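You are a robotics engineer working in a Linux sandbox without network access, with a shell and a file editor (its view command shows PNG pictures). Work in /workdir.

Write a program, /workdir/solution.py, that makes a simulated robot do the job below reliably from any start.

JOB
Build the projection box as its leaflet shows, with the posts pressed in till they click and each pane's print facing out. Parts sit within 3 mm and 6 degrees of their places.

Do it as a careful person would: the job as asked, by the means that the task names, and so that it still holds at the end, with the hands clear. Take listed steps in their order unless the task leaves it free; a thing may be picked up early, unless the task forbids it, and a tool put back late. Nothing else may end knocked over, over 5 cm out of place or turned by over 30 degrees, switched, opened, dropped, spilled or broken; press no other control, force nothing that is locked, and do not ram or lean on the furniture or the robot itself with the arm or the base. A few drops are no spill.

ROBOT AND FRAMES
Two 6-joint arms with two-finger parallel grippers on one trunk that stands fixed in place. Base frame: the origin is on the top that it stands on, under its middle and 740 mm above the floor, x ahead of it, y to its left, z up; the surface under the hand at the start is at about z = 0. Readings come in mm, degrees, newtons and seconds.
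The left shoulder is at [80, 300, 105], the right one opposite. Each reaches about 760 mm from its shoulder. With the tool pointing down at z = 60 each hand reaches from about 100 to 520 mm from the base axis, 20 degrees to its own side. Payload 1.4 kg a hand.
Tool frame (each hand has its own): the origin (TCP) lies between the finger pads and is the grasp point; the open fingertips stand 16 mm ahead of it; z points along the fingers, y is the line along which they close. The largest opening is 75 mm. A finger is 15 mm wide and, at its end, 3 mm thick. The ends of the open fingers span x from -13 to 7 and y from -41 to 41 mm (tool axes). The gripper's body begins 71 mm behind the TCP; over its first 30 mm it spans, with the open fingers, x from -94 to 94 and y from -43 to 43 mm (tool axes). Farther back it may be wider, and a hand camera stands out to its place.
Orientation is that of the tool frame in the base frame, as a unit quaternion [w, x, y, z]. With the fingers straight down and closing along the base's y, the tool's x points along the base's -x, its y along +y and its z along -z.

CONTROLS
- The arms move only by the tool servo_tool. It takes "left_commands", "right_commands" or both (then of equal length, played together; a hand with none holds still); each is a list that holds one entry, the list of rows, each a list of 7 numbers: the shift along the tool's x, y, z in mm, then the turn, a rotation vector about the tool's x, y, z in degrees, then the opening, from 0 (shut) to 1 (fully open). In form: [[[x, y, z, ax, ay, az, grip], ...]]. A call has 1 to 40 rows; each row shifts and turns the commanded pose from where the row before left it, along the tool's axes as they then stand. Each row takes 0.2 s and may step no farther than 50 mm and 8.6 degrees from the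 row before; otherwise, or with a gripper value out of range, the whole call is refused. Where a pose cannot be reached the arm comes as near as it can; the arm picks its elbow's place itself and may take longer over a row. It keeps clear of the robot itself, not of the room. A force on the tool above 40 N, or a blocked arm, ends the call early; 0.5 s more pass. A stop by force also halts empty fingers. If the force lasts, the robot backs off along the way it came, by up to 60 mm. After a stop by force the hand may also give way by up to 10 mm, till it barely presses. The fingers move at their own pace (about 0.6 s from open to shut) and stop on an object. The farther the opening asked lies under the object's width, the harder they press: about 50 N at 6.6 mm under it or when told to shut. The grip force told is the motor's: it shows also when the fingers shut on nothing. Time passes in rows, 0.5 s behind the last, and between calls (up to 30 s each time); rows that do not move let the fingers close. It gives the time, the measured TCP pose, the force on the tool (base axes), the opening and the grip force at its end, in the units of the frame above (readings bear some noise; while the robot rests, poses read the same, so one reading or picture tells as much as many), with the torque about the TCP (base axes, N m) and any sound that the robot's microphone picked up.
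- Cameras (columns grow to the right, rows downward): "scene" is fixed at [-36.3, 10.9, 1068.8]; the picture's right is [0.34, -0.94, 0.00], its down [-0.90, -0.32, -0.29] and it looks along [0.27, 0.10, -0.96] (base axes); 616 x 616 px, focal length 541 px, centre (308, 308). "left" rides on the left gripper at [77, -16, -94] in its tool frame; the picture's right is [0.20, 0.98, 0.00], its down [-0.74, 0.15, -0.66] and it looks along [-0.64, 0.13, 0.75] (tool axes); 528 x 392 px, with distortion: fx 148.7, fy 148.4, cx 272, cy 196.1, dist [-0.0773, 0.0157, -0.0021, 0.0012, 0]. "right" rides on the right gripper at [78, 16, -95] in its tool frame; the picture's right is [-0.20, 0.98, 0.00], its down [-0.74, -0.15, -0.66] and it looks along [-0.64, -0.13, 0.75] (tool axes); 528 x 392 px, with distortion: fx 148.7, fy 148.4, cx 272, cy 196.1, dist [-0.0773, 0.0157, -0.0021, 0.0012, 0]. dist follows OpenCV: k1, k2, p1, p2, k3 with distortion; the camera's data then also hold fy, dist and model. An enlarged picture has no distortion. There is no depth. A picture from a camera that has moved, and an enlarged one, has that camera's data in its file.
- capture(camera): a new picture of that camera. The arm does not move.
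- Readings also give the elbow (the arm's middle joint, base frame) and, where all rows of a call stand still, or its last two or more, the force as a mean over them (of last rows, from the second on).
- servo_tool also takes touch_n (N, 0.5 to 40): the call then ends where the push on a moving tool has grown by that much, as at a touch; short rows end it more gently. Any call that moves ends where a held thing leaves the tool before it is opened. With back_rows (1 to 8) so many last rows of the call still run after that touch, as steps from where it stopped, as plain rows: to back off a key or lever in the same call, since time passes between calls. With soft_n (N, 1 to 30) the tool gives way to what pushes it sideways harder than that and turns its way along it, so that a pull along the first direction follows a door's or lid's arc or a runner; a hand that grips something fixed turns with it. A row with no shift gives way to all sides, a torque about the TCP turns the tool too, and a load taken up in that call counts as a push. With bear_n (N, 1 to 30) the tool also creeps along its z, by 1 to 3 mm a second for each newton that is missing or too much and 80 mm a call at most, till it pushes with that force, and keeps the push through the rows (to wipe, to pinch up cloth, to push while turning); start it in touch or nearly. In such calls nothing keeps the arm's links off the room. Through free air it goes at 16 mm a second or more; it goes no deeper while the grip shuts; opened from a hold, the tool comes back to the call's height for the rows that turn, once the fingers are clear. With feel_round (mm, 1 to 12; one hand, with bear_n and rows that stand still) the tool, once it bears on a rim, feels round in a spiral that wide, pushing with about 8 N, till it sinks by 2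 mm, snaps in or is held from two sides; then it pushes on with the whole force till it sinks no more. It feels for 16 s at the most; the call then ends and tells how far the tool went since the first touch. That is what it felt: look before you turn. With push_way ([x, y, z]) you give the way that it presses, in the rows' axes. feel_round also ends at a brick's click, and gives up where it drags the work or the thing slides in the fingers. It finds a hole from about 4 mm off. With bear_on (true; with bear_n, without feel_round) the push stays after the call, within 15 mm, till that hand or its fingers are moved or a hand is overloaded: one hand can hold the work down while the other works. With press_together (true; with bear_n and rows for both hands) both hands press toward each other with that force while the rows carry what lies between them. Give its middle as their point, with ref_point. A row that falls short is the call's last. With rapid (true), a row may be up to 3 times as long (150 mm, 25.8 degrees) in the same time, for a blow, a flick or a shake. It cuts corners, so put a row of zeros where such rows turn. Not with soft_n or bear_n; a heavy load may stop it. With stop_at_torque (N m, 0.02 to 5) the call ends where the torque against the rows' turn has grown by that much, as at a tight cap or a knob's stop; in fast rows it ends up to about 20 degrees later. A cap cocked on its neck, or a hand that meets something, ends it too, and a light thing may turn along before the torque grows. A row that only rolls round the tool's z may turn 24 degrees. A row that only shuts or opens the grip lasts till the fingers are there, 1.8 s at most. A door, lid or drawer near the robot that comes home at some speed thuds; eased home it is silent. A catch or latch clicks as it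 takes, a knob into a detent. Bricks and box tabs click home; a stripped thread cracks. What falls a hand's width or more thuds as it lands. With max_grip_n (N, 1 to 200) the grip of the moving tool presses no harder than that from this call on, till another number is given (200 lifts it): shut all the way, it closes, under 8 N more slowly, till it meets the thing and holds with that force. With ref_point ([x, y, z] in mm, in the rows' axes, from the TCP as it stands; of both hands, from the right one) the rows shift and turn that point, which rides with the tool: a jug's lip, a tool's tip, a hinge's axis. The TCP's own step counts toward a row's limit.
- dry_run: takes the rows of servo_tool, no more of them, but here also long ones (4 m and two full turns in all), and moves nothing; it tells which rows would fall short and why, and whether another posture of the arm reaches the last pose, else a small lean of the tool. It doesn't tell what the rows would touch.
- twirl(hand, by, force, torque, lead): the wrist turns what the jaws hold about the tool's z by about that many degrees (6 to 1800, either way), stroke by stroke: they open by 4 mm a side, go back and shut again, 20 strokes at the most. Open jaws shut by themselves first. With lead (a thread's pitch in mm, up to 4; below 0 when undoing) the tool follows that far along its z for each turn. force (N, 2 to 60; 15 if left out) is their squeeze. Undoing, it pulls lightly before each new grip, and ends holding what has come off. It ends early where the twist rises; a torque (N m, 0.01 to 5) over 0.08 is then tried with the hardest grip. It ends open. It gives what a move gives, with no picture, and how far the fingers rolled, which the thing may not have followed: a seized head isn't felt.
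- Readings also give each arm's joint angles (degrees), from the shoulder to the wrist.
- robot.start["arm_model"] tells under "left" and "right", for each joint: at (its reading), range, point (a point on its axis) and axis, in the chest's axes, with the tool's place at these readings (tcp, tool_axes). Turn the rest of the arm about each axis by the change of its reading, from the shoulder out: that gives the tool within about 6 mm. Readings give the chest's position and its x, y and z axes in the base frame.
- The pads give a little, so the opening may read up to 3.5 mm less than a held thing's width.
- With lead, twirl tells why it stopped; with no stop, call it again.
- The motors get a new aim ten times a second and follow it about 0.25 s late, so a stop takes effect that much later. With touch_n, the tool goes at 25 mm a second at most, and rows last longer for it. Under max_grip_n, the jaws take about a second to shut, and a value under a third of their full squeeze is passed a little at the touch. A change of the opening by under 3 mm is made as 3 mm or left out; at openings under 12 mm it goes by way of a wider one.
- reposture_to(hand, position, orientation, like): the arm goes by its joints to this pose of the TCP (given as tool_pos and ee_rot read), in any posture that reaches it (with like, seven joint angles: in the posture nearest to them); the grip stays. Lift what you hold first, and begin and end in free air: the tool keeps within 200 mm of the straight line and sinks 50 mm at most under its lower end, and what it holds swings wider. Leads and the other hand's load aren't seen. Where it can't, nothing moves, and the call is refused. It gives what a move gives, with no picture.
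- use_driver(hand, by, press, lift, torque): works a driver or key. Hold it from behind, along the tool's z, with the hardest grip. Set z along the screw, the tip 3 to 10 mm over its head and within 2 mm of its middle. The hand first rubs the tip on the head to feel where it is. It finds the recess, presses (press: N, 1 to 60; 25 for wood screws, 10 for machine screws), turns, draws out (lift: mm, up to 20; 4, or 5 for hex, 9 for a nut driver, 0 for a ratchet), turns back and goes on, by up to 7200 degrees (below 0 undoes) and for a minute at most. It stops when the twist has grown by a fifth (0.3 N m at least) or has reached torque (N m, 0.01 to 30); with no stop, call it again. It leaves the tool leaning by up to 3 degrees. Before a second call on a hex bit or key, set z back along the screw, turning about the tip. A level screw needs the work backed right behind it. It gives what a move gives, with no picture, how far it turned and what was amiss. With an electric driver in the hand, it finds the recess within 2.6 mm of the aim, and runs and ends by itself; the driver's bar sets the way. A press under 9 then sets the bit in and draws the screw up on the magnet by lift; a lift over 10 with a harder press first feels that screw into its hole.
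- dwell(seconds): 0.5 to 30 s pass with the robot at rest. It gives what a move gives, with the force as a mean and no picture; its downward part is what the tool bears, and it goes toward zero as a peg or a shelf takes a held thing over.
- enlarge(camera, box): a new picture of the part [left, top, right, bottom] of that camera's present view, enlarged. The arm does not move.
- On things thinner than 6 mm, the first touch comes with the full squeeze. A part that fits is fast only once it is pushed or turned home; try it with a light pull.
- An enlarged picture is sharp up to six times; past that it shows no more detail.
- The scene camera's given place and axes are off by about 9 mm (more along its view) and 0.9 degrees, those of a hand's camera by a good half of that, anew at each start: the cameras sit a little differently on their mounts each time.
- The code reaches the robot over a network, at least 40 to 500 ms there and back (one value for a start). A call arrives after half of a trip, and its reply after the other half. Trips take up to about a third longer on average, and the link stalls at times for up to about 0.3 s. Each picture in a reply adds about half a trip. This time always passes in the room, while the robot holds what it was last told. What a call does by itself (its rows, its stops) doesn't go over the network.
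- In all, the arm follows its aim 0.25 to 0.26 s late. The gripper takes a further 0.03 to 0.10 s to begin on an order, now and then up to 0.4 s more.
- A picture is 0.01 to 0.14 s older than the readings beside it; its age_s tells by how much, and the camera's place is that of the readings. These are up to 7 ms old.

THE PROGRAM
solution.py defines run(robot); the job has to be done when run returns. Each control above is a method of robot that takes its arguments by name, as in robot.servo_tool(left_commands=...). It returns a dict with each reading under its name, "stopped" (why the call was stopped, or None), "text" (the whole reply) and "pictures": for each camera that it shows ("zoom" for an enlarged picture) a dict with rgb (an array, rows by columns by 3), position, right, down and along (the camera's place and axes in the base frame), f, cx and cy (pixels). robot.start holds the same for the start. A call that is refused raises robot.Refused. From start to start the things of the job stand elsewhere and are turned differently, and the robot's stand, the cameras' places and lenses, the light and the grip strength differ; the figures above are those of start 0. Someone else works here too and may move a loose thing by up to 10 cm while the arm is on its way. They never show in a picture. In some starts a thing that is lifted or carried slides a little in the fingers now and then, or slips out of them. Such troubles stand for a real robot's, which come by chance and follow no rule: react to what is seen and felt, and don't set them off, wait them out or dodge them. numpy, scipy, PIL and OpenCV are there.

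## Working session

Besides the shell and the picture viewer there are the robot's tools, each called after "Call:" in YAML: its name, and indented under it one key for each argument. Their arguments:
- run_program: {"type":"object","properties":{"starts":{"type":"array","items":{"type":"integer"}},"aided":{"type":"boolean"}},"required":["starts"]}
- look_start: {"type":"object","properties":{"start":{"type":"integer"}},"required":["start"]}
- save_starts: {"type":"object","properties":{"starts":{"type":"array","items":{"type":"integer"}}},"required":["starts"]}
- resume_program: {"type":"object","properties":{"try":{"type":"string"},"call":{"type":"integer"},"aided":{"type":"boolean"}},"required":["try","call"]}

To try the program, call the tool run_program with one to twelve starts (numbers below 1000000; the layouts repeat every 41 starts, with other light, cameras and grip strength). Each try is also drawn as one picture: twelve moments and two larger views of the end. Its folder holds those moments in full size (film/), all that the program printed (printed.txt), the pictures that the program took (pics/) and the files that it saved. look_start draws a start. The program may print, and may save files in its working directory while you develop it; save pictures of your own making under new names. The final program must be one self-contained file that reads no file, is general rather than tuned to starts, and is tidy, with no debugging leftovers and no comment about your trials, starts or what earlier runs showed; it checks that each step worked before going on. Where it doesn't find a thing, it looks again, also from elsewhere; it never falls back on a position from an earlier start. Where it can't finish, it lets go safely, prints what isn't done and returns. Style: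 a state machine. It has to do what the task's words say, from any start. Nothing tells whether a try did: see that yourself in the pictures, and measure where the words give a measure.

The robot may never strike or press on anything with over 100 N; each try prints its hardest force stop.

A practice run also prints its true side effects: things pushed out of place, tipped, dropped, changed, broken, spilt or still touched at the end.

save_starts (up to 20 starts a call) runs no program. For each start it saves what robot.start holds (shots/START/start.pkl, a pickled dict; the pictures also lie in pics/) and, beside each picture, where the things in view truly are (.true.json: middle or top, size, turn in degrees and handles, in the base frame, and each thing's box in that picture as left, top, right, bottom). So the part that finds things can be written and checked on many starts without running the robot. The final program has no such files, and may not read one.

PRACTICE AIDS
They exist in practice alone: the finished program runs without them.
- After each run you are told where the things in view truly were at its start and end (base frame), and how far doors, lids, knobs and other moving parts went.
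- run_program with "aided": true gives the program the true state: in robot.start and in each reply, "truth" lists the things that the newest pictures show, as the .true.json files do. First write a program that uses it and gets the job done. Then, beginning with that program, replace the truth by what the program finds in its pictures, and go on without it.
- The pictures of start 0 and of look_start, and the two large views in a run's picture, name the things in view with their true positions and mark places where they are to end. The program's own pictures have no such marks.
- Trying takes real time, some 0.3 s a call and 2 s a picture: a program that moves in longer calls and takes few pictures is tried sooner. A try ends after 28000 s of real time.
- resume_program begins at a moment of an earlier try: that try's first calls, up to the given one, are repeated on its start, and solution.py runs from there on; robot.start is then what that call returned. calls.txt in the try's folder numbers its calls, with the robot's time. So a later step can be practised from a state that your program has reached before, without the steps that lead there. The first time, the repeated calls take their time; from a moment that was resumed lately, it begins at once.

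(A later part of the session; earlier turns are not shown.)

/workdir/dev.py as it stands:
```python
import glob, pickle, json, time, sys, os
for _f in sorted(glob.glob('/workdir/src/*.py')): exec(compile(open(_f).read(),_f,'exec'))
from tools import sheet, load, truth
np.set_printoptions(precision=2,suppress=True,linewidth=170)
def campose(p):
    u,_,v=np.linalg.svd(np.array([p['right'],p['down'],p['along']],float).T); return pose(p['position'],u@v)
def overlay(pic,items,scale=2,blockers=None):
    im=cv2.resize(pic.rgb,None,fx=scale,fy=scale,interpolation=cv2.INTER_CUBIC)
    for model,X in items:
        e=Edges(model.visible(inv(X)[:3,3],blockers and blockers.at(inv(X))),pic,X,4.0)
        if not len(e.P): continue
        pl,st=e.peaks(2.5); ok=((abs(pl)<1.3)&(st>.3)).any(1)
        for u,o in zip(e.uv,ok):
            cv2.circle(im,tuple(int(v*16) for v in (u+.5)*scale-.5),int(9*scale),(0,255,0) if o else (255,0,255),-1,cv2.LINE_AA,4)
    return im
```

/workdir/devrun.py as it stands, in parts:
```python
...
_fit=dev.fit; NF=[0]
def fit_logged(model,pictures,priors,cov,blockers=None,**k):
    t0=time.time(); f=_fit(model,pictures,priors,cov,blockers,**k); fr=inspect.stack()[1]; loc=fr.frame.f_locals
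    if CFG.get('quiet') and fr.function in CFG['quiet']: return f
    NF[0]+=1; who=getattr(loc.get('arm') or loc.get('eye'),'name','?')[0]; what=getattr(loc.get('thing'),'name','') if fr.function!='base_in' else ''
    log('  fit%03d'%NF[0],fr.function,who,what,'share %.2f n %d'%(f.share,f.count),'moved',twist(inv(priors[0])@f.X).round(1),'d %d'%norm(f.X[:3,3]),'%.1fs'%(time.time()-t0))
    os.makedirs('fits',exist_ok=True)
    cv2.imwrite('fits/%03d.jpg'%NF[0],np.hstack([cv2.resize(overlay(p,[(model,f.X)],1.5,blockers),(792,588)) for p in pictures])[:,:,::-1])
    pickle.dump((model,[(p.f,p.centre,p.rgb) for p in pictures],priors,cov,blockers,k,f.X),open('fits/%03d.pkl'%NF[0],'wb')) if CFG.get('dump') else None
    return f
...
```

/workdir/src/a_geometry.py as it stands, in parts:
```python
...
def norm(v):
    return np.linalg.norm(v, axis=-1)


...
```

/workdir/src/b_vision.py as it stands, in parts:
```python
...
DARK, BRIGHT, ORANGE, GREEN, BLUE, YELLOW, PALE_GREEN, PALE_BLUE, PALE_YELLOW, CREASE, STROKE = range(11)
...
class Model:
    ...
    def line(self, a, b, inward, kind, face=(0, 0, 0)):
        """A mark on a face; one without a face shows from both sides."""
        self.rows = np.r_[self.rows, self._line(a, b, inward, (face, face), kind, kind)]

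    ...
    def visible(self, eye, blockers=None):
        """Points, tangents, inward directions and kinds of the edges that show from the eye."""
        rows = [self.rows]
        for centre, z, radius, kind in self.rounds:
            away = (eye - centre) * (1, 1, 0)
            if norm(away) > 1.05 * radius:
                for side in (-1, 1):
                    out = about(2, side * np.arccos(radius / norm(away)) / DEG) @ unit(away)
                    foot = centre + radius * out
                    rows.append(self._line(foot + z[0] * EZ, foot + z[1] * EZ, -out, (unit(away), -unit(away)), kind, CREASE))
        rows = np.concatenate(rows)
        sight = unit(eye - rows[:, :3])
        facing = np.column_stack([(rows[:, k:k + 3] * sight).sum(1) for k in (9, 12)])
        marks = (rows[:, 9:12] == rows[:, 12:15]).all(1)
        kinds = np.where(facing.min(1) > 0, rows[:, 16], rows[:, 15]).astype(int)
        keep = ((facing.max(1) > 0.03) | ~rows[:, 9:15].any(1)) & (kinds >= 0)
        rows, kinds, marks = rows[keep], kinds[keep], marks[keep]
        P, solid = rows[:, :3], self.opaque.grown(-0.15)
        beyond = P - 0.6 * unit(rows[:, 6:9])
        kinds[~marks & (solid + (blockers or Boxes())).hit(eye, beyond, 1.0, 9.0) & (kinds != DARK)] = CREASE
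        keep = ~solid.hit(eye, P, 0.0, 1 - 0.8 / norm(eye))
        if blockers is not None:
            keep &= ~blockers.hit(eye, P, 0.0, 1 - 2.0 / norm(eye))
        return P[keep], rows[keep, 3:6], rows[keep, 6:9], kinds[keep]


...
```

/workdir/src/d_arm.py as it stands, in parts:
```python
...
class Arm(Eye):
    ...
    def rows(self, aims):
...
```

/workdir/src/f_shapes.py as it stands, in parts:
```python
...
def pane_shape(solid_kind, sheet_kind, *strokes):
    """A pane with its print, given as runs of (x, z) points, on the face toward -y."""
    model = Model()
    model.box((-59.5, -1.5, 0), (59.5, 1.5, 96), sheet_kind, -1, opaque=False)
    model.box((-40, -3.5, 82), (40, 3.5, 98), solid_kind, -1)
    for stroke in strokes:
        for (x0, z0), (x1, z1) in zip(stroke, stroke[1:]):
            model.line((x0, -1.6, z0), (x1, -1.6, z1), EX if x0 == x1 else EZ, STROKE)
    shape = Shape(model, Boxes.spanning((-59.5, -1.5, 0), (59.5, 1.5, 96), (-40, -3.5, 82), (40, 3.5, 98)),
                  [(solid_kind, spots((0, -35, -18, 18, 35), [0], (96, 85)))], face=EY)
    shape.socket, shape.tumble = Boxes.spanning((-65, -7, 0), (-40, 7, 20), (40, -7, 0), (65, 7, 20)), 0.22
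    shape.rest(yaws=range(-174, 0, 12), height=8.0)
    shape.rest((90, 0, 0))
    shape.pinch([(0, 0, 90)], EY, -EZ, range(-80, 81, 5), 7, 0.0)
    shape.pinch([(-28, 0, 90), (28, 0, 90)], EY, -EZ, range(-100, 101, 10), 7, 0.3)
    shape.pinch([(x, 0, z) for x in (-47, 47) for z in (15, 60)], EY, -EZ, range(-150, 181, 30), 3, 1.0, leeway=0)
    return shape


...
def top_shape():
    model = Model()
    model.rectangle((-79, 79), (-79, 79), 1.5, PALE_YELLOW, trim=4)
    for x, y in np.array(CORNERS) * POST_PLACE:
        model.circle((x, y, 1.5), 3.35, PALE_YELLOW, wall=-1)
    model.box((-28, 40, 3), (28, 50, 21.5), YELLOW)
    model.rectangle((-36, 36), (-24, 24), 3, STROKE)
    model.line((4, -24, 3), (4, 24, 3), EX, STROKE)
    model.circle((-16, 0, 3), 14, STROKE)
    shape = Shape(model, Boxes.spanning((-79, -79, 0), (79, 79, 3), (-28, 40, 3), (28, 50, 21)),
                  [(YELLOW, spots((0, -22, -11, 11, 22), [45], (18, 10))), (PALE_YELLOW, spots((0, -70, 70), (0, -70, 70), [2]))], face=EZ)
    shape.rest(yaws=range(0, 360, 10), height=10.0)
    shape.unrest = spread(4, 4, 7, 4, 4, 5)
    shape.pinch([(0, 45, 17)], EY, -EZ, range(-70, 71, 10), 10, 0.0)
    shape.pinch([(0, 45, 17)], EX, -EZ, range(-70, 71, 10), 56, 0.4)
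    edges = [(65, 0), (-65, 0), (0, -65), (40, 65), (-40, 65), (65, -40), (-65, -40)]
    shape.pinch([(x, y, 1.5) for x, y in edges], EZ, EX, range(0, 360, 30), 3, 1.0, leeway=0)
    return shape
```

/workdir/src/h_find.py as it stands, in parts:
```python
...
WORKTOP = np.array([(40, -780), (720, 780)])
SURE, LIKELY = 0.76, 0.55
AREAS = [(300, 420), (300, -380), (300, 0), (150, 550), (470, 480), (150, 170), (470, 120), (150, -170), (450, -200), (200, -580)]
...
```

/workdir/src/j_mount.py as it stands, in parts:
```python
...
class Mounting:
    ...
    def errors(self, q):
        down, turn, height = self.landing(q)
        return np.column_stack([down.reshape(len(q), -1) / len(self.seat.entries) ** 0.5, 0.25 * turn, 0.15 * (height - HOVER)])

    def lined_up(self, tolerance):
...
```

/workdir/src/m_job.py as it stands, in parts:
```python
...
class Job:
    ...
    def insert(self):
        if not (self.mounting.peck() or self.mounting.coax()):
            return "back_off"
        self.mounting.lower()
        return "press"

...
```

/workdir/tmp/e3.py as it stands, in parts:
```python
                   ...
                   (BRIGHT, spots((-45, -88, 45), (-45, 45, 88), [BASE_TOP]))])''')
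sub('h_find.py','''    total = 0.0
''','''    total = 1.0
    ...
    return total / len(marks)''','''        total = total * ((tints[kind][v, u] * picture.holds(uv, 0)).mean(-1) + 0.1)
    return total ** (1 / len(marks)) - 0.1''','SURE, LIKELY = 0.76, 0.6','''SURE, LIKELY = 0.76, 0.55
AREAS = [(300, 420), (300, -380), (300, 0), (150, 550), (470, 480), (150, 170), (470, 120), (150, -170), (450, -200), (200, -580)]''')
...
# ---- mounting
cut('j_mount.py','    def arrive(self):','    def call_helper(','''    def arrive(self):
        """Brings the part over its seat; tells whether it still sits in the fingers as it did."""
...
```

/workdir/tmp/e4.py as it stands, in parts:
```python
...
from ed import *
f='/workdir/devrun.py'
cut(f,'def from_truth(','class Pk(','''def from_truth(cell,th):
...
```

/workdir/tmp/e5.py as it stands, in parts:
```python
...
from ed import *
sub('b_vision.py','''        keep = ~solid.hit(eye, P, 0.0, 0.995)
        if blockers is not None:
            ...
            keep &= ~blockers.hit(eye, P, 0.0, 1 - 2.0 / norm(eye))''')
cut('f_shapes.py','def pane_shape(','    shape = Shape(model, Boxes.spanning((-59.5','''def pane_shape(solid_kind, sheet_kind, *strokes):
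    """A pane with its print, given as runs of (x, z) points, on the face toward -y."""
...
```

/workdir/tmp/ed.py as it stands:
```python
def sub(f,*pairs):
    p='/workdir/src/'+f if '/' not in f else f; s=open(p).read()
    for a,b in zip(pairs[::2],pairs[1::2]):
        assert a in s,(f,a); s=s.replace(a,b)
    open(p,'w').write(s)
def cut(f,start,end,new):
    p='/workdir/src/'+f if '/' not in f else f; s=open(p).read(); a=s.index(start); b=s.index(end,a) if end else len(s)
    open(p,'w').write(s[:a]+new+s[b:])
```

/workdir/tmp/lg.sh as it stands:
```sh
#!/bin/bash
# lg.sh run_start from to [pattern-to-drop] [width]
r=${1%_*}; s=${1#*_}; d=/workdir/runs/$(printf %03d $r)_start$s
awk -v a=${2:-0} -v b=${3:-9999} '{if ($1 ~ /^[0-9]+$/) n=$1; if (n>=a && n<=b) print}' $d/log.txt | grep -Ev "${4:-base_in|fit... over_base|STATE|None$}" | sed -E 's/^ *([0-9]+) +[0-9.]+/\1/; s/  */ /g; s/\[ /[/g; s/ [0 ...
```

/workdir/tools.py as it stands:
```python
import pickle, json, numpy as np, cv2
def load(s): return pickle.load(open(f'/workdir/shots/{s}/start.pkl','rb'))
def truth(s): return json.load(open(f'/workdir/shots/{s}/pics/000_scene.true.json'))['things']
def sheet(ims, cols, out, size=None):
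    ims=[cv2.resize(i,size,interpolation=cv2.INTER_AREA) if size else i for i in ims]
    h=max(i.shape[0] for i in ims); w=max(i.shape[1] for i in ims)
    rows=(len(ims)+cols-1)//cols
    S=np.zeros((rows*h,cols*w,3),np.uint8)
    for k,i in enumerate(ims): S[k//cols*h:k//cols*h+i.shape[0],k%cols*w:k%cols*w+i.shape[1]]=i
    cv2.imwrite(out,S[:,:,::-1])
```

Call:
run_program:
  starts: [0,2,6]
  aided: true

```text
start 0: the program ran to its end; ended at 1212 s after 560 calls; force stops 0; side effects: views pane1 is still touched; picture: runs/037_start0/film.png
truly, at the start (base frame, mm): projection base middle [217.0, 118.0, 15.0], turned -81.0 degrees; orange step block middle [189.0, 394.0, 35.0], turned -72.0 degrees; orange round boss middle [326.0, 329.0, 28.0], turned 105.0 degrees; blue pane middle [306.0, -189.0, 57.0], turned -95.0 degrees; green pane middle [391.0, -197.0, 57.0], turned -95.0 degrees; yellow pane middle [346.0, 542.0, 23.0], turned -139.0 degrees; grooved post middle [225.0, -101.0, 70.0], turned -95.0 degrees; grooved post middle [220.0, -161.0, 70.0], turned -95.0 degrees; grooved post middle [214.0, -221.0, 70.0], turned -95.0 degrees; grooved post middle [209.0, -281.0, 70.0], turned -95.0 degrees; parts board middle [332.0, -201.0, 14.0], turned -95.0 degrees; parts board middle [302.0, 454.0, 13.0], turned -81.0 degrees; projection box leaflet middle [619.0, 104.0, 133.0], turned -91.0 degrees
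truly, at the end (base frame, mm): projection base middle [216.0, 117.0, 15.0], turned -81.0 degrees; orange step block middle [216.0, 118.0, 45.0], turned -80.0 degrees; orange round boss middle [213.0, 134.0, 42.0], turned -12.0 degrees; blue pane middle [306.0, -189.0, 57.0], turned -95.0 degrees; green pane middle [445.0, -133.0, 417.0], turned -19.0 degrees; yellow pane middle [346.0, 542.0, 23.0], turned -139.0 degrees; grooved post middle [270.0, 192.0, 68.0], turned 9.0 degrees; grooved post middle [162.0, 43.0, 68.0], turned 9.0 degrees; grooved post middle [291.0, 63.0, 68.0], turned 9.0 degrees; grooved post middle [142.0, 171.0, 68.0], turned 9.0 degrees; projection box leaflet middle [619.0, 104.0, 133.0], turned -91.0 degrees; parts board middle [332.0, -201.0, 14.0], turned -95.0 degrees
530 Setback in the state 'pass_on': fit_logged() takes from 4 to 5 positional arguments but 7 were given
552 Setback in the state 'pass_on': fit_logged() takes from 4 to 5 positional arguments but 7 were given
556 Setback in the state 'recover': fit_logged() takes from 4 to 5 positional arguments but 7 were given
560 Setback in the state 'recover': fit_logged() takes from 4 to 5 positional arguments but 7 were given

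start 2: the program ran to its end; ended at 1077 s after 531 calls; force stops 0; side effects: views pane0 is still touched; picture: runs/037_start2/film.png
truly, at the start (base frame, mm): projection base middle [281.0, 103.0, 15.0], turned 101.0 degrees; orange step block middle [197.0, 561.0, 35.0], turned 108.0 degrees; orange round boss middle [203.0, 419.0, 28.0], turned -135.0 degrees; blue pane middle [298.0, -206.0, 57.0], turned -101.0 degrees; green pane middle [381.0, -223.0, 57.0], turned -101.0 degrees; yellow pane middle [425.0, 476.0, 25.0], turned 126.0 degrees; grooved post middle [227.0, -110.0, 70.0], turned -101.0 degrees; grooved post middle [215.0, -169.0, 70.0], turned -101.0 degrees; grooved post middle [203.0, -228.0, 70.0], turned -101.0 degrees; grooved post middle [191.0, -287.0, 70.0], turned -101.0 degrees; parts board middle [322.0, -221.0, 14.0], turned -101.0 degrees; parts board middle [356.0, 425.0, 13.0], turned -90.0 degrees; projection box leaflet middle [626.0, 110.0, 133.0], turned -90.0 degrees
truly, at the end (base frame, mm): projection base middle [281.0, 103.0, 15.0], turned 101.0 degrees; orange step block middle [281.0, 103.0, 45.0], turned 101.0 degrees; orange round boss middle [285.0, 87.0, 42.0], turned 67.0 degrees; blue pane middle [213.0, 7.0, 358.0], turned -53.0 degrees; green pane middle [381.0, -222.0, 57.0], turned -101.0 degrees; yellow pane middle [425.0, 476.0, 25.0], turned 126.0 degrees; grooved post middle [357.0, 51.0, 68.0], turned -79.0 degrees; grooved post middle [332.0, 179.0, 68.0], turned 11.0 degrees; grooved post middle [230.0, 26.0, 68.0], turned 11.0 degrees; grooved post middle [205.0, 154.0, 68.0], turned 12.0 degrees; parts board middle [321.0, -220.0, 14.0], turned -101.0 degrees
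521 Setback in the state 'pass_on': fit_logged() takes from 4 to 5 positional arguments but 7 were given
525 Setback in the state 'recover': fit_logged() takes from 4 to 5 positional arguments but 7 were given
528 Setback in the state 'recover': fit_logged() takes from 4 to 5 positional arguments but 7 were given
531 Setback in the state 'recover': fit_logged() takes from 4 to 5 positional arguments but 7 were given

start 6: the program ran to its end; ended at 1007 s after 489 calls; force stops 0; side effects: views pane0 is still touched; picture: runs/037_start6/film.png
truly, at the start (base frame, mm): projection base middle [210.0, 67.0, 15.0], turned 153.0 degrees; orange step block middle [189.0, 286.0, 34.0], turned 128.0 degrees; orange round boss middle [303.0, 330.0, 28.0], turned -179.0 degrees; blue pane middle [330.0, -245.0, 57.0], turned -90.0 degrees; green pane middle [415.0, -245.0, 57.0], turned -90.0 degrees; yellow pane middle [450.0, 419.0, 26.0], turned 135.0 degrees; grooved post middle [241.0, -165.0, 70.0], turned -90.0 degrees; grooved post middle [241.0, -225.0, 70.0], turned -90.0 degrees; grooved post middle [241.0, -285.0, 70.0], turned -90.0 degrees; grooved post middle [241.0, -345.0, 70.0], turned -90.0 degrees; parts board middle [356.0, -255.0, 14.0], turned -90.0 degrees; parts board middle [356.0, 375.0, 13.0], turned -90.0 degrees; projection box leaflet middle [626.0, 60.0, 133.0], turned -90.0 degrees
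truly, at the end (base frame, mm): projection base middle [210.0, 67.0, 15.0], turned 153.0 degrees; orange step block middle [210.0, 67.0, 45.0], turned 154.0 degrees; orange round boss middle [225.0, 60.0, 42.0], turned -171.0 degrees; blue pane middle [379.0, 4.0, 277.0], turned -42.0 degrees; green pane middle [414.0, -243.0, 57.0], turned -90.0 degrees; yellow pane middle [450.0, 419.0, 26.0], turned 135.0 degrees; grooved post middle [298.0, 95.0, 68.0], turned -27.0 degrees; grooved post middle [239.0, -21.0, 68.0], turned -27.0 degrees; grooved post middle [123.0, 38.0, 68.0], turned -27.0 degrees; grooved post middle [182.0, 154.0, 68.0], turned -27.0 degrees; projection box leaflet middle [626.0, 60.0, 133.0], turned -90.0 degrees; parts board middle [356.0, -253.0, 14.0], turned -90.0 degrees; parts board middle [356.0, 375.0, 13.0], turned -90.0 degrees
480 Setback in the state 'pass_on': fit_logged() takes from 4 to 5 positional arguments but 7 were given
483 Setback in the state 'recover': fit_logged() takes from 4 to 5 positional arguments but 7 were given
486 Setback in the state 'recover': fit_logged() takes from 4 to 5 positional arguments but 7 were given
489 Setback in the state 'recover': fit_logged() takes from 4 to 5 positional arguments but 7 were given
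```

```bash
cd /workdir && python - <<'EOF'
import sys; sys.path.insert(0,'tmp')
from ed import *
sub('/workdir/devrun.py',"def fit_logged(model,pictures,priors,cov,blockers=None,**k):\n    t0=time.time();","def fit_logged(model,pictures,priors,cov,blockers=None,*a,**k):\n    k.update(zip(('keep','tries'),a)); t0=time.time();")
EOF
for s in 0 2 6; do echo == $s; grep -E "spot|TROUBLE|plan|peck|coax|back_off|inspect" runs/037_start$s/log.txt | grep -v "fit" | grep -v "None$" | sed -E 's/^ *([0-9]+) +[0-9.]+/\1/; s/  */ /g; s/\[ /[/g' | cut -c1-100 | grep -v " plan post"; done
```

```text
== 0
8 spot scene leaflet 0.99 (3 -2 0, 0 0)
12 spot scene block 0.99 (16 -1 0, 0 0)
13 spot scene boss 0.97 (10 -7 20, 0 2)
16 spot scene blue pane 0.82 (15 -2 4, 0 0)
17 spot scene green pane 0.86 (17 -3 0, 0 0)
18 spot scene post 0.91 (15 -1 6, 0 0)
40 spot left base 0.98 (-13 11 -23, -1 5)
97 spot left top 0.88 (23 -14 2, -1 0)
130 spot left post 0.90 (4 -10 -2, -2 0)
164 spot left post 0.75 (-3 27 14, -18 7)BAD
183 spot right post 0.90 (3 -9 0, -2 0)
183 plan block ([('l', 22, 0)], 0.7)
188 plan block ([('l', 22, 0)], 0.6)
197 plan block ([('l', 22, 0)], 0.2)
217 peck True gaps [-0.4 -0.4 7.6] rot [-1.4 1.8 -0.2] F [-1. 0. 1.] w 47.4
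226 inspect True gaps [-0.3 -0.9 43.3] rot [-0.7 0.4 0.3] F [0. -0. -0.] w 62.4
226 plan boss ([('l', 95, 45)], 1.6)
231 plan boss ([('l', 13, 45)], 1.7)
240 plan boss ([('l', 13, 45)], 1.4)
260 peck True gaps [-0.7 -0.6 11.7] rot [-2.5 0.7 -1. ] F [-1. -0. 1.] w 26.6
269 inspect True gaps [-30.2 1.3 26.6] rot [0.4 0.1 0.4] F [-2. -1. 0.] w 41.6
276 spot right post 0.87 (0 -8 1, -2 0)
306 peck False gaps [-0.2 -0.4 12.2] rot [-0.8 -0.1 0.6] F [-1. -1. 1.] w 19.4
307 coax True gaps [1. -0.6 6.1] rot [-1.2 -0.4 0.5] F [1. 2. 2.] w 19.4
323 spot left post 0.60 (9 -20 -12, 16 1)BAD
366 peck True gaps [0.1 0. 6.8] rot [-3. 2.3 0.3] F [-1. -0. 0.] w 19.4
409 peck True gaps [0.3 0.3 8. ] rot [-1.3 -2.1 0.9] F [-0. -1. -0.] w 19.4
423 spot right post 0.84 (-1 -7 0, -1 0)
484 peck False gaps [0.1 0.1 11.3] rot [-0.9 -1. 0.3] F [-0. -5. 1.] w 19.4
485 coax True gaps [0.8 0.8 3.5] rot [-0.8 -1.5 0.3] F [-0. 1. 2.] w 19.4
491 plan green pane ([('r', 46, 34), ('l', 135, 150), ('r', 104, 39)], 8.2)
501 spot right green pane 0.72 (0 -12 0, -1 0)
501 plan green pane ([('r', 46, 34), ('l', 135, 150), ('r', 104, 39)], 8.2)
511 plan green pane ([('r', 46, 34), ('l', 135, 150), ('r', 104, 39)], 8.2)
525 plan green pane ([('l', 135, 150), ('r', 104, 39)], 4.1)
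530 TROUBLE in_hand:221 < hand_over:97 < pass_on:127 < step:30 TypeError
533 plan green pane ([('l', 135, 150), ('r', 104, 39)], 7.2)
552 TROUBLE in_hand:221 < hand_over:101 < pass_on:127 < step:30 TypeError
556 TROUBLE in_hand:221 < recover:198 < step:30 TypeError
560 TROUBLE in_hand:221 < recover:198 < step:30 TypeError
== 2
8 spot scene leaflet 1.00 (-28 8 -7, 0 1)
9 spot scene base 1.00 (-17 11 1, 0 0)
10 spot scene block 0.99 (-14 12 3, 0 0)
11 spot scene blue pane 0.77 (-19 11 0, 0 -1)
12 spot scene green pane 0.76 (-19 11 0, 0 -1)
13 spot scene post 0.88 (-18 12 1, 0 0)
14 spot scene post 0.87 (-18 11 2, 0 0)
18 spot scene post 0.62 (-19 13 3, 0 1)
66 spot scene base 0.99 (-17 11 1, 0 0)
68 spot scene post 0.92 (25 2 3, 1 0)
84 spot left top 0.72 (-6 10 0, 2 0)
95 spot scene boss 0.99 (-5 -1 21, 0 0)
95 plan block ([('l', 57, 15)], 0.7)
98 plan block ([('l', 57, 15)], 0.7)
108 plan block ([('l', 57, 15)], 0.4)
128 peck True gaps [0.1 0.2 7.5] rot [-0.4 -0.4 0.6] F [-1. 1. 0.] w 31.3
137 inspect True gaps [2.7 14.9 41.5] rot [0.4 -0.9 -0.1] F [0. -1. -2.] w 46.2
137 plan boss ([('l', 50, 0)], 0.9)
142 plan boss ([('l', 51, 0)], 0.8)
152 plan boss ([('l', 51, 0)], 0.7)
169 peck True gaps [1. -0.6 14. ] rot [1.7 -2. 0.7] F [-2. 2. -0.] w 26.5
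178 inspect True gaps [-1.1 -0.4 26.6] rot [0.4 -0.5 0.1] F [1. -2. 0.] w 42.4
226 peck False gaps [0.2 -0. 9.9] rot [0.2 -1.8 -2.2] F [-1. 0. -0.] w 19.1
227 coax False gaps [0.1 0.8 9.2] rot [0.3 -1.8 -2.2] F [1. -0. 6.] w 19.1
227 STATE back_off (real 564 s)
230 back_off gaps [-1.1 0.2 13.2] rot [-0.1 -1.3 -2.2] F [0. -0. -0.] w 19.1
264 peck False gaps [-0.2 -0.4 12.4] rot [0.1 -1.2 -1. ] F [-3. 3. 2.] w 19.1
265 coax False gaps [-0.2 0.2 12.3] rot [0.2 -1.2 -0.9] F [1. -0. 7.] w 19.1
265 STATE back_off (real 655 s)
268 back_off gaps [-1.1 -0.8 14.2] rot [-0.1 -0.9 -0.9] F [-0. 0. -0.] w 19.1
281 peck True gaps [0.6 -0.4 8.5] rot [0.5 -1.5 -1.4] F [-1. 1. 0.] w 19.1
325 peck True gaps [-0.4 1. 5.3] rot [2.8 -1.5 0.8] F [-1. 1. 0.] w 19.1
338 spot right post 0.84 (15 2 1, 1 1)
408 peck True gaps [0. -0.1 7.9] rot [1.7 0.4 -1.4] F [1. -0. 0.] w 19.3
458 peck False gaps [1.3 -0.1 10.9] rot [-0.7 -2.7 0.6] F [-2. 2. 8.] w 19.1
459 coax False gaps [1. 0.3 10.6] rot [-0.6 -2.6 0.6] F [-1. -0. 7.] w 19.1
459 STATE back_off (real 1254 s)
462 back_off gaps [-3.1 -0.4 18.9] rot [-0.8 0.2 0.5] F [-1. -0. 0.] w 19.1
480 peck True gaps [0.3 -0.3 6.9] rot [-0.7 -3.3 1.2] F [0. 0. 2.] w 19.1
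486 plan blue pane ([('l', 8, 59), ('r', 144, 150), ('l', 49, 39)], 7.0)
491 plan blue pane ([('l', 8, 59), ('r', 144, 150), ('l', 49, 39)], 7.0)
503 plan blue pane ([('l', 8, 59), ('r', 169, 150), ('l', 49, 39)], 7.0)
521 TROUBLE in_hand:221 < hand_over:101 < pass_on:127 < step:30 TypeError
525 TROUBLE in_hand:221 < recover:198 < step:30 TypeError
528 TROUBLE in_hand:221 < recover:198 < step:30 TypeError
531 TROUBLE in_hand:221 < recover:198 < step:30 TypeError
== 6
8 spot scene leaflet 1.00 (-11 -2 -5, 0 0)
9 spot scene base 0.98 (3 0 -3, 0 0)
12 spot scene blue pane 0.80 (0 -1 -4, 0 0)
13 spot scene green pane 0.78 (-1 0 -1, 0 0)
14 spot scene post 0.90 (-1 0 -3, 0 0)
16 spot scene post 0.86 (0 0 -2, 0 0)
18 spot scene post 0.88 (0 1 -1, 0 0)
22 spot scene post 0.58 (9 -21 -50, 21 100)BAD
66 spot scene base 0.98 (3 0 -3, 0 0)
89 spot left top 0.87 (-3 19 0, 1 0)
132 spot left boss 0.75 (0 17 3, 0 1)
137 spot left block 0.94 (0 10 0, 2 0)
137 plan block ([('l', 63, 29)], 3.6)
140 plan block ([('l', 63, 29)], 3.5)
150 plan block ([('l', 63, 29)], 0.6)
179 peck True gaps [0.4 -0.1 6.4] rot [1. -1.6 -0.2] F [-1. 0. -0.] w 31.4
188 inspect True gaps [2. -23. 43.1] rot [0.2 -0.4 -0.3] F [1. 0. -1.] w 46.2
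188 plan boss ([('l', 58, 0)], 0.7)
194 plan boss ([('l', 59, 0)], 0.7)
203 plan boss ([('l', 59, 0)], 0.5)
221 peck True gaps [1.2 -0.4 13. ] rot [-1.3 -2.5 0.6] F [-1. 2. -0.] w 26.6
230 inspect True gaps [2.5 -0.8 28.9] rot [-0.2 -0.6 -0.2] F [0. 1. -0.] w 42.6
240 spot left post 0.75 (1 -2 -16, -18 0)BAD
272 peck True gaps [0.1 -0.7 6.2] rot [-0.6 -1.9 -0.7] F [-1. 0. -0.] w 19.3
316 peck True gaps [-0.3 0.3 7.1] rot [3.1 -0.5 0. ] F [-1. -1. 1.] w 19.3
361 peck False gaps [0. 0.4 10.8] rot [1.8 -0.6 -0.2] F [0. 1. 2.] w 19.3
362 coax True gaps [0.2 0.8 2.5] rot [2.5 -0.4 -0.2] F [0. 1. 1.] w 19.3
375 spot right post 0.93 (14 12 0, 1 0)
438 peck True gaps [-0.1 -0.5 8.5] rot [-1.7 -1.3 -1.7] F [-2. 3. 2.] w 19.3
444 plan blue pane ([('l', 8, 59), ('r', 144, 150), ('l', 49, 39)], 7.0)
454 plan blue pane ([('l', 8, 59), ('r', 144, 150), ('l', 49, 39)], 7.0)
465 plan blue pane ([('l', 8, 59), ('r', 144, 150), ('l', 49, 39)], 7.0)
480 TROUBLE in_hand:221 < hand_over:101 < pass_on:127 < step:30 TypeError
483 TROUBLE in_hand:221 < recover:198 < step:30 TypeError
486 TROUBLE in_hand:221 < recover:198 < step:30 TypeError
489 TROUBLE in_hand:221 < recover:198 < step:30 TypeError
```

```bash
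cd /workdir && tmp/lg.sh 37_0 491 560 "STATE|None$|nudge" 120; cat tmp/fs.py
```

```text
491 plan green pane ([('r', 46, 34), ('l', 135, 150), ('r', 104, 39)], 8.2)
496 fit207 sight r green pane share 0.72 n 286 moved [10.7 -16.1 2. -0.1 -0.5 -1.8] d 278
498 fit208 spot r green pane share 0.22 n 297 moved [-2.7 -11.4 -1. -6. 1.1 -8.7] d 394
499 fit209 spot r green pane share 0.73 n 306 moved [-2.7 3.8 0.9 2. -0.1 5.2] d 278
499 fit210 spot r green pane share 0.71 n 305 moved [-0.1 0. -0.1 -0. 0. 0. ] d 278
500 fit211 spot r green pane share 0.35 n 316 moved [-26.4 7.7 20.7 -6.4 126.3 119.6] d 278
501 fit212 spot r green pane share 0.24 n 244 moved [3.3 -8.1 3.6 -7.2 -1.4 11.5] d 371
501 spot right green pane 0.72 (0 -12 0, -1 0)
501 plan green pane ([('r', 46, 34), ('l', 135, 150), ('r', 104, 39)], 8.2)
504 fit213 sight r green pane share 0.83 n 103 moved [-3.2 -1.3 1. -0.9 -0.2 -0.1] d 256
509 fingers right 0.0 6.2 [1. -1. 0.]
511 fit214 in_hand r green pane share 0.78 n 148 moved [4.7 1.2 1.6 0.8 -2.9 0.4] d 209
511 plan green pane ([('r', 46, 34), ('l', 135, 150), ('r', 104, 39)], 8.2)
515 fit215 in_hand r green pane share 0.71 n 117 moved [-4.8 -0.6 -2.4 -0.4 2.4 0.8] d 211
518 fit216 sight l green pane share 0.76 n 204 moved [-0.7 2. 1.9 -0.4 0.9 -1.3] d 223
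522 fingers left 0.0 2.2 [1. 1. 1.]
523 fingers right 21.0 21.1 [0. -0. -0.]
525 fit217 in_hand l green pane share 0.78 n 162 moved [0.3 -0. 0.1 -0.2 1.3 0. ] d 181
525 plan green pane ([('l', 135, 150), ('r', 104, 39)], 4.1)
529 fit218 in_hand l green pane share 0.63 n 163 moved [-0.1 0.1 -0.1 0.4 1.9 0.1] d 181
530 PRINT Setback in the state 'pass_on': fit_logged() takes from 4 to 5 positional arguments but 7 were given
530 TROUBLE in_hand:221 < hand_over:97 < pass_on:127 < step:30 TypeError
532 fingers right 35.1 35.2 [0. 0. 1.]
533 fit219 in_hand l green pane share 0.65 n 167 moved [-1.9 0.3 -0.3 0.4 1.6 -0.1] d 179
533 plan green pane ([('l', 135, 150), ('r', 104, 39)], 7.2)
536 fit220 in_hand l green pane share 0.66 n 153 moved [-0.7 0.2 -0.8 0.1 0.5 0.1] d 178
539 fit221 sight r green pane share 0.67 n 215 moved [-0.6 3.8 -1.1 0.1 0.6 0.7] d 204
548 fingers right 0.0 6.2 [0. 1. 0.]
549 fingers left 17.0 17.3 [0. 0. 0.]
551 fit222 in_hand r green pane share 0.61 n 279 moved [1.2 -0.7 2.3 -0.6 -2.5 0. ] d 143
552 PRINT Setback in the state 'pass_on': fit_logged() takes from 4 to 5 positional arguments but 7 were given
552 TROUBLE in_hand:221 < hand_over:101 < pass_on:127 < step:30 TypeError
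554 fingers left 31.3 31.4 [2. -1. 0.]
555 fit223 in_hand r green pane share 0.61 n 279 moved [1.1 -0.7 2.3 -0.6 -2.4 0.1] d 143
556 PRINT Setback in the state 'recover': fit_logged() takes from 4 to 5 positional arguments but 7 were given
556 TROUBLE in_hand:221 < recover:198 < step:30 TypeError
558 fingers left 45.4 45.3 [1. -1. 0.]
559 fit224 in_hand r green pane share 0.62 n 279 moved [1.1 -0.8 2.3 -0.6 -2.4 0.1] d 143
560 PRINT Setback in the state 'recover': fit_logged() takes from 4 to 5 positional arguments but 7 were given
560 TROUBLE in_hand:221 < recover:198 < step:30 TypeError
import sys,cv2,glob,numpy as np
sys.path.insert(0,'/workdir')
from tools import sheet
r,s=sys.argv[1].split('_'); d='/workdir/runs/%03d_start%s'%(int(r),s); ims=[]
for k in sys.argv[2:]:
    im=cv2.imread(d+'/fits/%03d.jpg'%int(k.rstrip('ab')))[:,:,::-1]
    parts=[im[:,i:i+792] for i in range(0,im.shape[1],792)]
    ims+=parts[:1] if k.endswith('a') else parts[-1:] if k.endswith('b') else parts
sheet(ims,2 if len(ims)<=4 else 3,'/workdir/tmp/v.png',(720,535) if len(ims)<=4 else (528,392))
```

```bash
cd /workdir && python tmp/fs.py 37_0 214 218 221 222
```

```text
(no output)
```

View /workdir/tmp/v.png

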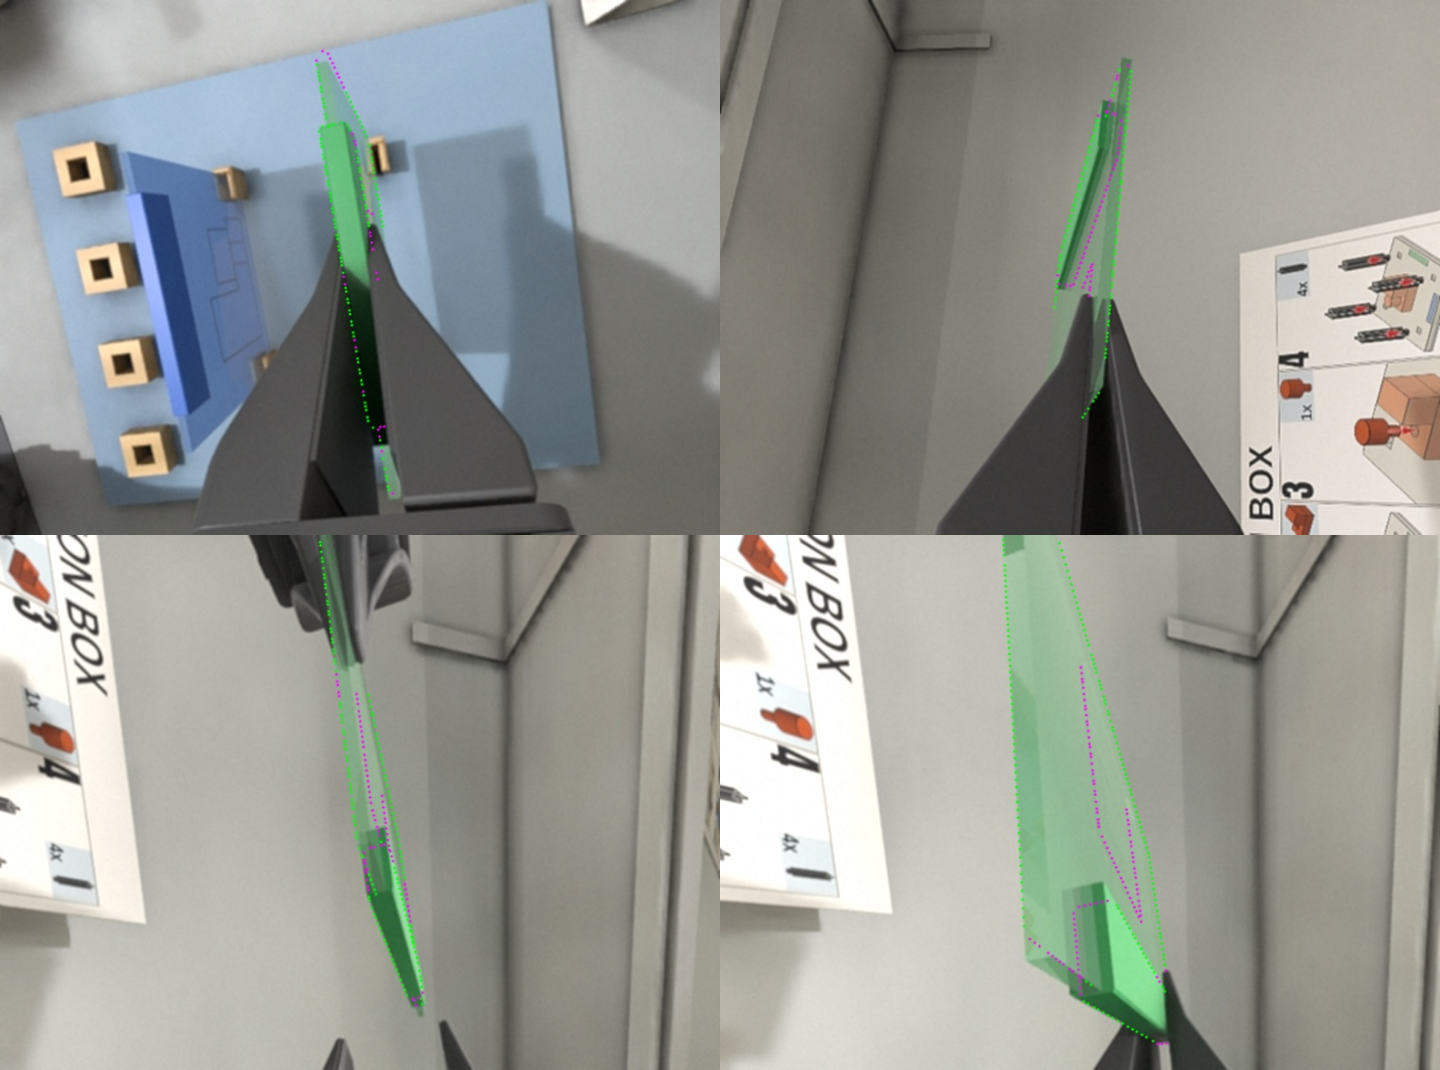

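```bash
cd /workdir && tmp/lg.sh 37_2 200 290 "STATE|None$|nudge|base_in|fit... over|landing" 125
```

```text
201 hover gaps [1.6 3.6 17.2] rot [0.5 -0.8 -0.2] F [-1. 0. -1.] w 19.1
203 over_base left [0.7 3. 16.3] [0.5 -1.5 -0.2] sig [0.9 0.3 1. 0.3 0.5 0.7]
205 over_base right [1.3 2.3 15.6] [0.5 -1.5 -0.4] sig [1. 2. 1.1 1. 0.6 0.6]
205 gauge gaps [1.1 3.2 16.2] rot [0.5 -1.5 -0.4] F [-1. 0. -1.] w 19.1
208 align True gaps [-0.7 -1.1 18.5] rot [-0.8 -1. -2. ] F [-1. 1. -1.] w 19.1
210 over_base left [-0.6 -1.1 18.9] [-0.8 -1.1 -1.9] sig [0.9 0.3 1. 0.3 0.6 0.8]
212 over_base right [-0.1 -1.9 18.1] [-0.9 -1.1 -1.9] sig [1. 1.9 1.1 1. 0.6 0.6]
212 gauge gaps [-0.4 -1.3 18.7] rot [-0.8 -1. -2. ] F [-1. 1. -1.] w 19.1
225 align True gaps [-0.7 -1.3 18.5] rot [-0.8 -1. -2.2] F [-1. -0. -1.] w 19.1
226 peck False gaps [0.2 -0. 9.9] rot [0.2 -1.8 -2.2] F [-1. 0. -0.] w 19.1
227 press left 3.0 [367.9 59.3 15.2] [1. -0. 6.] False
227 coax False gaps [0.1 0.8 9.2] rot [0.3 -1.8 -2.2] F [1. -0. 6.] w 19.1
230 back_off gaps [-1.1 0.2 13.2] rot [-0.1 -1.3 -2.2] F [0. -0. -0.] w 19.1
232 over_base left [-0.7 -0.3 13.1] [-0.1 -1.6 -1.9] sig [0.9 0.3 1. 0.3 0.6 0.9]
234 over_base right [-0.1 -0.9 12.5] [-0.2 -1.5 -2.1] sig [1.1 2. 1.2 1.4 0.8 0.6]
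234 gauge gaps [-0.3 -0.3 13.1] rot [-0.1 -1.5 -2.1] F [0. -0. -0.] w 19.1
235 align True gaps [-0.8 -1.2 18.1] rot [-0.7 -0.9 -2.1] F [1. -0. 0.] w 19.1
237 over_base left [-1.2 -0.9 18.2] [-0.7 -1. -1.8] sig [0.9 0.3 1. 0.3 0.6 0.8]
239 over_base right [-0.5 -1.5 17.2] [-0.8 -0.9 -2.1] sig [1. 1.9 1.1 1. 0.6 0.6]
239 gauge gaps [-0.9 -0.9 17.9] rot [-0.7 -0.9 -2.1] F [1. -0. 0.] w 19.1
253 align False gaps [-0.7 -0.8 17.2] rot [-1. -0.9 -3. ] F [0. 0. -0.] w 19.1
255 hover gaps [0.6 0. 16.4] rot [0.1 -0.8 -0.6] F [-1. 0. 0.] w 19.1
257 over_base left [-0.3 0.4 16.8] [0.2 -0.7 -0.1] sig [0.9 0.3 1. 0.3 0.5 0.8]
259 over_base right [0.2 -0.3 16. ] [0.3 -0.7 -0.4] sig [1. 2. 1.1 1. 0.6 0.6]
259 gauge gaps [-0.2 0.5 16.6] rot [0.2 -0.7 -0.4] F [-1. 0. 0.] w 19.1
263 align True gaps [-1.3 -1.2 18.2] rot [-0.6 -0.6 -1. ] F [-1. 1. -1.] w 19.1
264 peck False gaps [-0.2 -0.4 12.4] rot [0.1 -1.2 -1. ] F [-3. 3. 2.] w 19.1
265 press left 3.0 [368.6 59.2 18.3] [1. -0. 7.] False
265 coax False gaps [-0.2 0.2 12.3] rot [0.2 -1.2 -0.9] F [1. -0. 7.] w 19.1
268 back_off gaps [-1.1 -0.8 14.2] rot [-0.1 -0.9 -0.9] F [-0. 0. -0.] w 19.1
270 over_base left [0.1 -2. 14.3] [-0.2 -1.1 -0.6] sig [0.9 0.3 1. 0.3 0.6 1. ]
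272 over_base right [1.1 -3.5 8.4] [-1.4 -1.6 -0.9] sig [1.1 2.1 1.4 1.5 0.8 0.6]
272 gauge gaps [-0.8 -1.4 11.4] rot [-0.2 -1. -1.6] F [-0. 0. -0.] w 19.1
274 align True gaps [-0.8 -2.1 16.7] rot [-0.8 -0.6 -1.2] F [0. -1. -1.] w 19.1
276 over_base left [0.1 -2.6 19.6] [-0.7 -0.5 -0.4] sig [0.9 0.3 1. 0.3 0.5 0.8]
278 over_base right [0.6 -3.2 18.6] [-0.9 -0.7 -0.5] sig [1. 2. 1.1 1. 0.6 0.6]
278 gauge gaps [0.2 -2.6 19.2] rot [-0.7 -0.6 -0.6] F [0. -1. -1.] w 19.1
280 align True gaps [-1.2 -2.3 19.1] rot [-0.7 -0.2 -1.4] F [-1. 1. -1.] w 19.1
281 peck True gaps [0.6 -0.4 8.5] rot [0.5 -1.5 -1.4] F [-1. 1. 0.] w 19.1
282 lower gaps [1.4 -1.1 1.1] rot [-0.4 -0.2 -0.2] F [3. -1. 3.] w 19.1
283 press left 10 [367.4 61.1 6. ] [1. -1. 13.] False
284 text ['heard: snap']
284 press left 17 [364.6 62.8 3.5] [0. 0. 19.] True
285 press True gaps [0.3 -0.5 0.4] rot [-0.2 0.1 -0.3] F [-1. 1. 0.] w 19.1
286 fingers left 34.0 34.2 [-2. 1. -0.]
287 plan post ([('l', 66, 29)], 0.4)
```

```bash
cd /workdir && tmp/lg.sh 37_2 206 253 "STATE|None$|base_in|over_base" 125 | sed -E 's/ 0\. / 0 /g; s/-0\. /0 /g'
```

```text
206 nudge [0. -0.18 0 -0.5 0 -1.23] [0.02 -0.35 0.05 -0.23 0 -1.28]
207 nudge [0. 0 0. -0.27 0 -0.13] [0.03 0.05 -0.06 -0.09 0.03 0.01]
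208 nudge [0. 0 0. 0 0. -0.49] [-0.04 0 0.01 0 -0.04 -0.6 ]
208 align True gaps [-0.7 -1.1 18.5] rot [-0.8 -1. -2. ] F [-1. 1. -1.] w 19.1
208 align landing [[0.5, -0.1]]
212 gauge gaps [-0.4 -1.3 18.7] rot [-0.8 -1. -2. ] F [-1. 1. -1.] w 19.1
213 nudge [0. 0 0. 0 -0.23 -0.31] [0.02 0.04 -0.05 0.03 -0.06 -0.22]
214 nudge [0. 0 0. 0 -0.11 0 ] [-0.04 -0.01 0.03 -0.06 -0.11 0.06]
215 nudge [0. 0 0. 0 0. 0.12] [0 0 0 0.01 -0.01 -0.06]
216 nudge [0. 0 0. 0 0. 0.15] [0.02 0 0 0 0 0.13]
217 nudge [0. 0 0. 0 0. -0.04] [-0.01 -0.01 0.01 0 0.01 0.05]
218 nudge [0. 0 0. 0 0. -0.05] [0.01 0 0.01 0 0 0 ]
219 nudge [0. 0 0. 0 0. -0.12] [0.01 0.01 -0.01 -0.01 0 0 ]
220 nudge [0. 0 0. 0 0. -0.12] [-0.03 0 0 0.01 -0.01 -0.2 ]
221 nudge [0. 0 0. 0 0. 0.09] [0.02 0.02 -0.02 0.02 0.01 -0.03]
222 nudge [0. 0 0. 0 0. 0.08] [0 0 0.02 0.01 0 0 ]
223 nudge [0. 0 0. 0 0. 0.03] [-0.01 0.03 -0.04 0.03 0 0.02]
224 nudge [0. 0 0. 0 0. 0.05] [-0.07 -0.02 0.04 -0.04 -0.01 -0.02]
225 nudge [0. 0 0. 0 -0.17 0 ] [0.04 0.01 -0.02 0.02 0.01 0 ]
225 align True gaps [-0.7 -1.3 18.5] rot [-0.8 -1. -2.2] F [-1. 0 -1.] w 19.1
225 align landing [[0.5, -0.3]]
226 peck False gaps [0.2 0 9.9] rot [0.2 -1.8 -2.2] F [-1. 0 -0.] w 19.1
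227 press left 3.0 [367.9 59.3 15.2] [1. 0 6.] False
227 coax False gaps [0.1 0.8 9.2] rot [0.3 -1.8 -2.2] F [1. 0 6.] w 19.1
230 back_off gaps [-1.1 0.2 13.2] rot [-0.1 -1.3 -2.2] F [0. 0 -0.] w 19.1
234 gauge gaps [-0.3 -0.3 13.1] rot [-0.1 -1.5 -2.1] F [0. 0 -0.] w 19.1
235 nudge [0. -0.69 0 0. 0 0. ] [-0.03 -0.8 0.03 0 0.01 -0.03]
235 align True gaps [-0.8 -1.2 18.1] rot [-0.7 -0.9 -2.1] F [1. 0 0.] w 19.1
235 align landing [[0.3, -0.2]]
239 gauge gaps [-0.9 -0.9 17.9] rot [-0.7 -0.9 -2.1] F [1. 0 0.] w 19.1
240 nudge [0. 0 0. 0 0. 0.] [-0.02 -0.01 0.09 0.01 -0.03 -0.01]
241 nudge [0. 0 0. 0 0. -0.21] [0.01 0.01 0.01 0 0.02 -0.19]
242 nudge [0. 0 0. 0 -0.15 -0.34] [-0.02 0 0.01 -0.01 0 -0.44]
243 nudge [0. 0 0. 0 -0.2 0 ] [0.03 -0.01 0 0.02 -0.26 0.04]
244 nudge [0. 0 0. 0 0. 0.02] [0. 0.01 0.01 -0.01 -0.05 -0.01]
245 nudge [0. 0 0. 0 0. -0.09] [0.08 -0.01 0 0. 0.01 0.03]
246 nudge [0. 0 0. 0 0.16 0 ] [-0.02 0.01 -0.01 0.02 0.26 -0.02]
247 nudge [0. 0 0. 0 0. -0.02] [-0.01 -0.03 0.04 -0.03 0 -0.01]
248 nudge [0. 0 0. 0 0. 0.] [0.01 0 0.01 0 0 0 ]
249 nudge [0. 0 0. 0 0. -0.07] [-0.03 0 0 0.02 -0.01 -0.17]
250 nudge [0. 0 0. 0 -0.1 0 ] [0.07 0 0. 0 -0.1 0 ]
251 nudge [0. 0 0. 0 0. -0.29] [-0.01 0.01 -0.01 0 0.03 -0.2 ]
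252 nudge [0. -0.11 0 0. 0 0. ] [-0.01 -0.02 0 0.01 0 0 ]
253 nudge [0. 0 0. 0 0. 0.03] [-0.05 0.01 0.01 -0.01 -0.01 0.11]
253 align False gaps [-0.7 -0.8 17.2] rot [-1. -0.9 -3. ] F [0. 0 -0.] w 19.1
253 align landing [[0.3, 0.0]]
```

```bash
cd /workdir && cat > tmp/e1.py <<'EOF'
from ed import *
sub('b_vision.py',
'''        keep = ((facing.max(1) > 0.03) | ~rows[:, 9:15].any(1)) & (kinds >= 0)
''','''        keep = np.where(kinds == STROKE, abs(facing[:, 0]) > 0.25, (facing.max(1) > 0.03) | ~rows[:, 9:15].any(1)) & (kinds >= 0)
''',
'''        """A mark on a face; one without a face shows from both sides."""''','''        """A mark on a face; a printed stroke, and a mark without a face, shows from both sides."""''')
sub('f_shapes.py',"EX if x0 == x1 else EZ, STROKE)","EX if x0 == x1 else EZ, STROKE, -EY)",
"(-24, 24), 3, STROKE)","(-24, 24), 3, STROKE, EZ)","(4, 24, 3), EX, STROKE)","(4, 24, 3), EX, STROKE, EZ)","14, STROKE)","14, STROKE, EZ)")
sub('h_find.py',"SURE, LIKELY = 0.76, 0.55","SURE, LIKELY = 0.76, 0.6")
sub('j_mount.py',"len(self.seat.entries) ** 0.5, 0.25 * turn, 0.15","len(self.seat.entries) ** 0.5,\n                                (0.25 if norm(turn[0]) < 1.8 else 0.6) * turn, 0.15")
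EOF
cd tmp && python e1.py && cd .. && grep -n "0.25 if norm" -B3 -A2 src/j_mount.py; echo '{"dump":1,"setbacks":4}' > tmp/cfg.json; rm -rf runs/00* runs/01* runs/02*
```

```text
102-    def errors(self, q):
103-        down, turn, height = self.landing(q)
104-        return np.column_stack([down.reshape(len(q), -1) / len(self.seat.entries) ** 0.5,
105:                                (0.25 if norm(turn[0]) < 1.8 else 0.6) * turn, 0.15 * (height - HOVER)])
106-
107-    def lined_up(self, tolerance):
```

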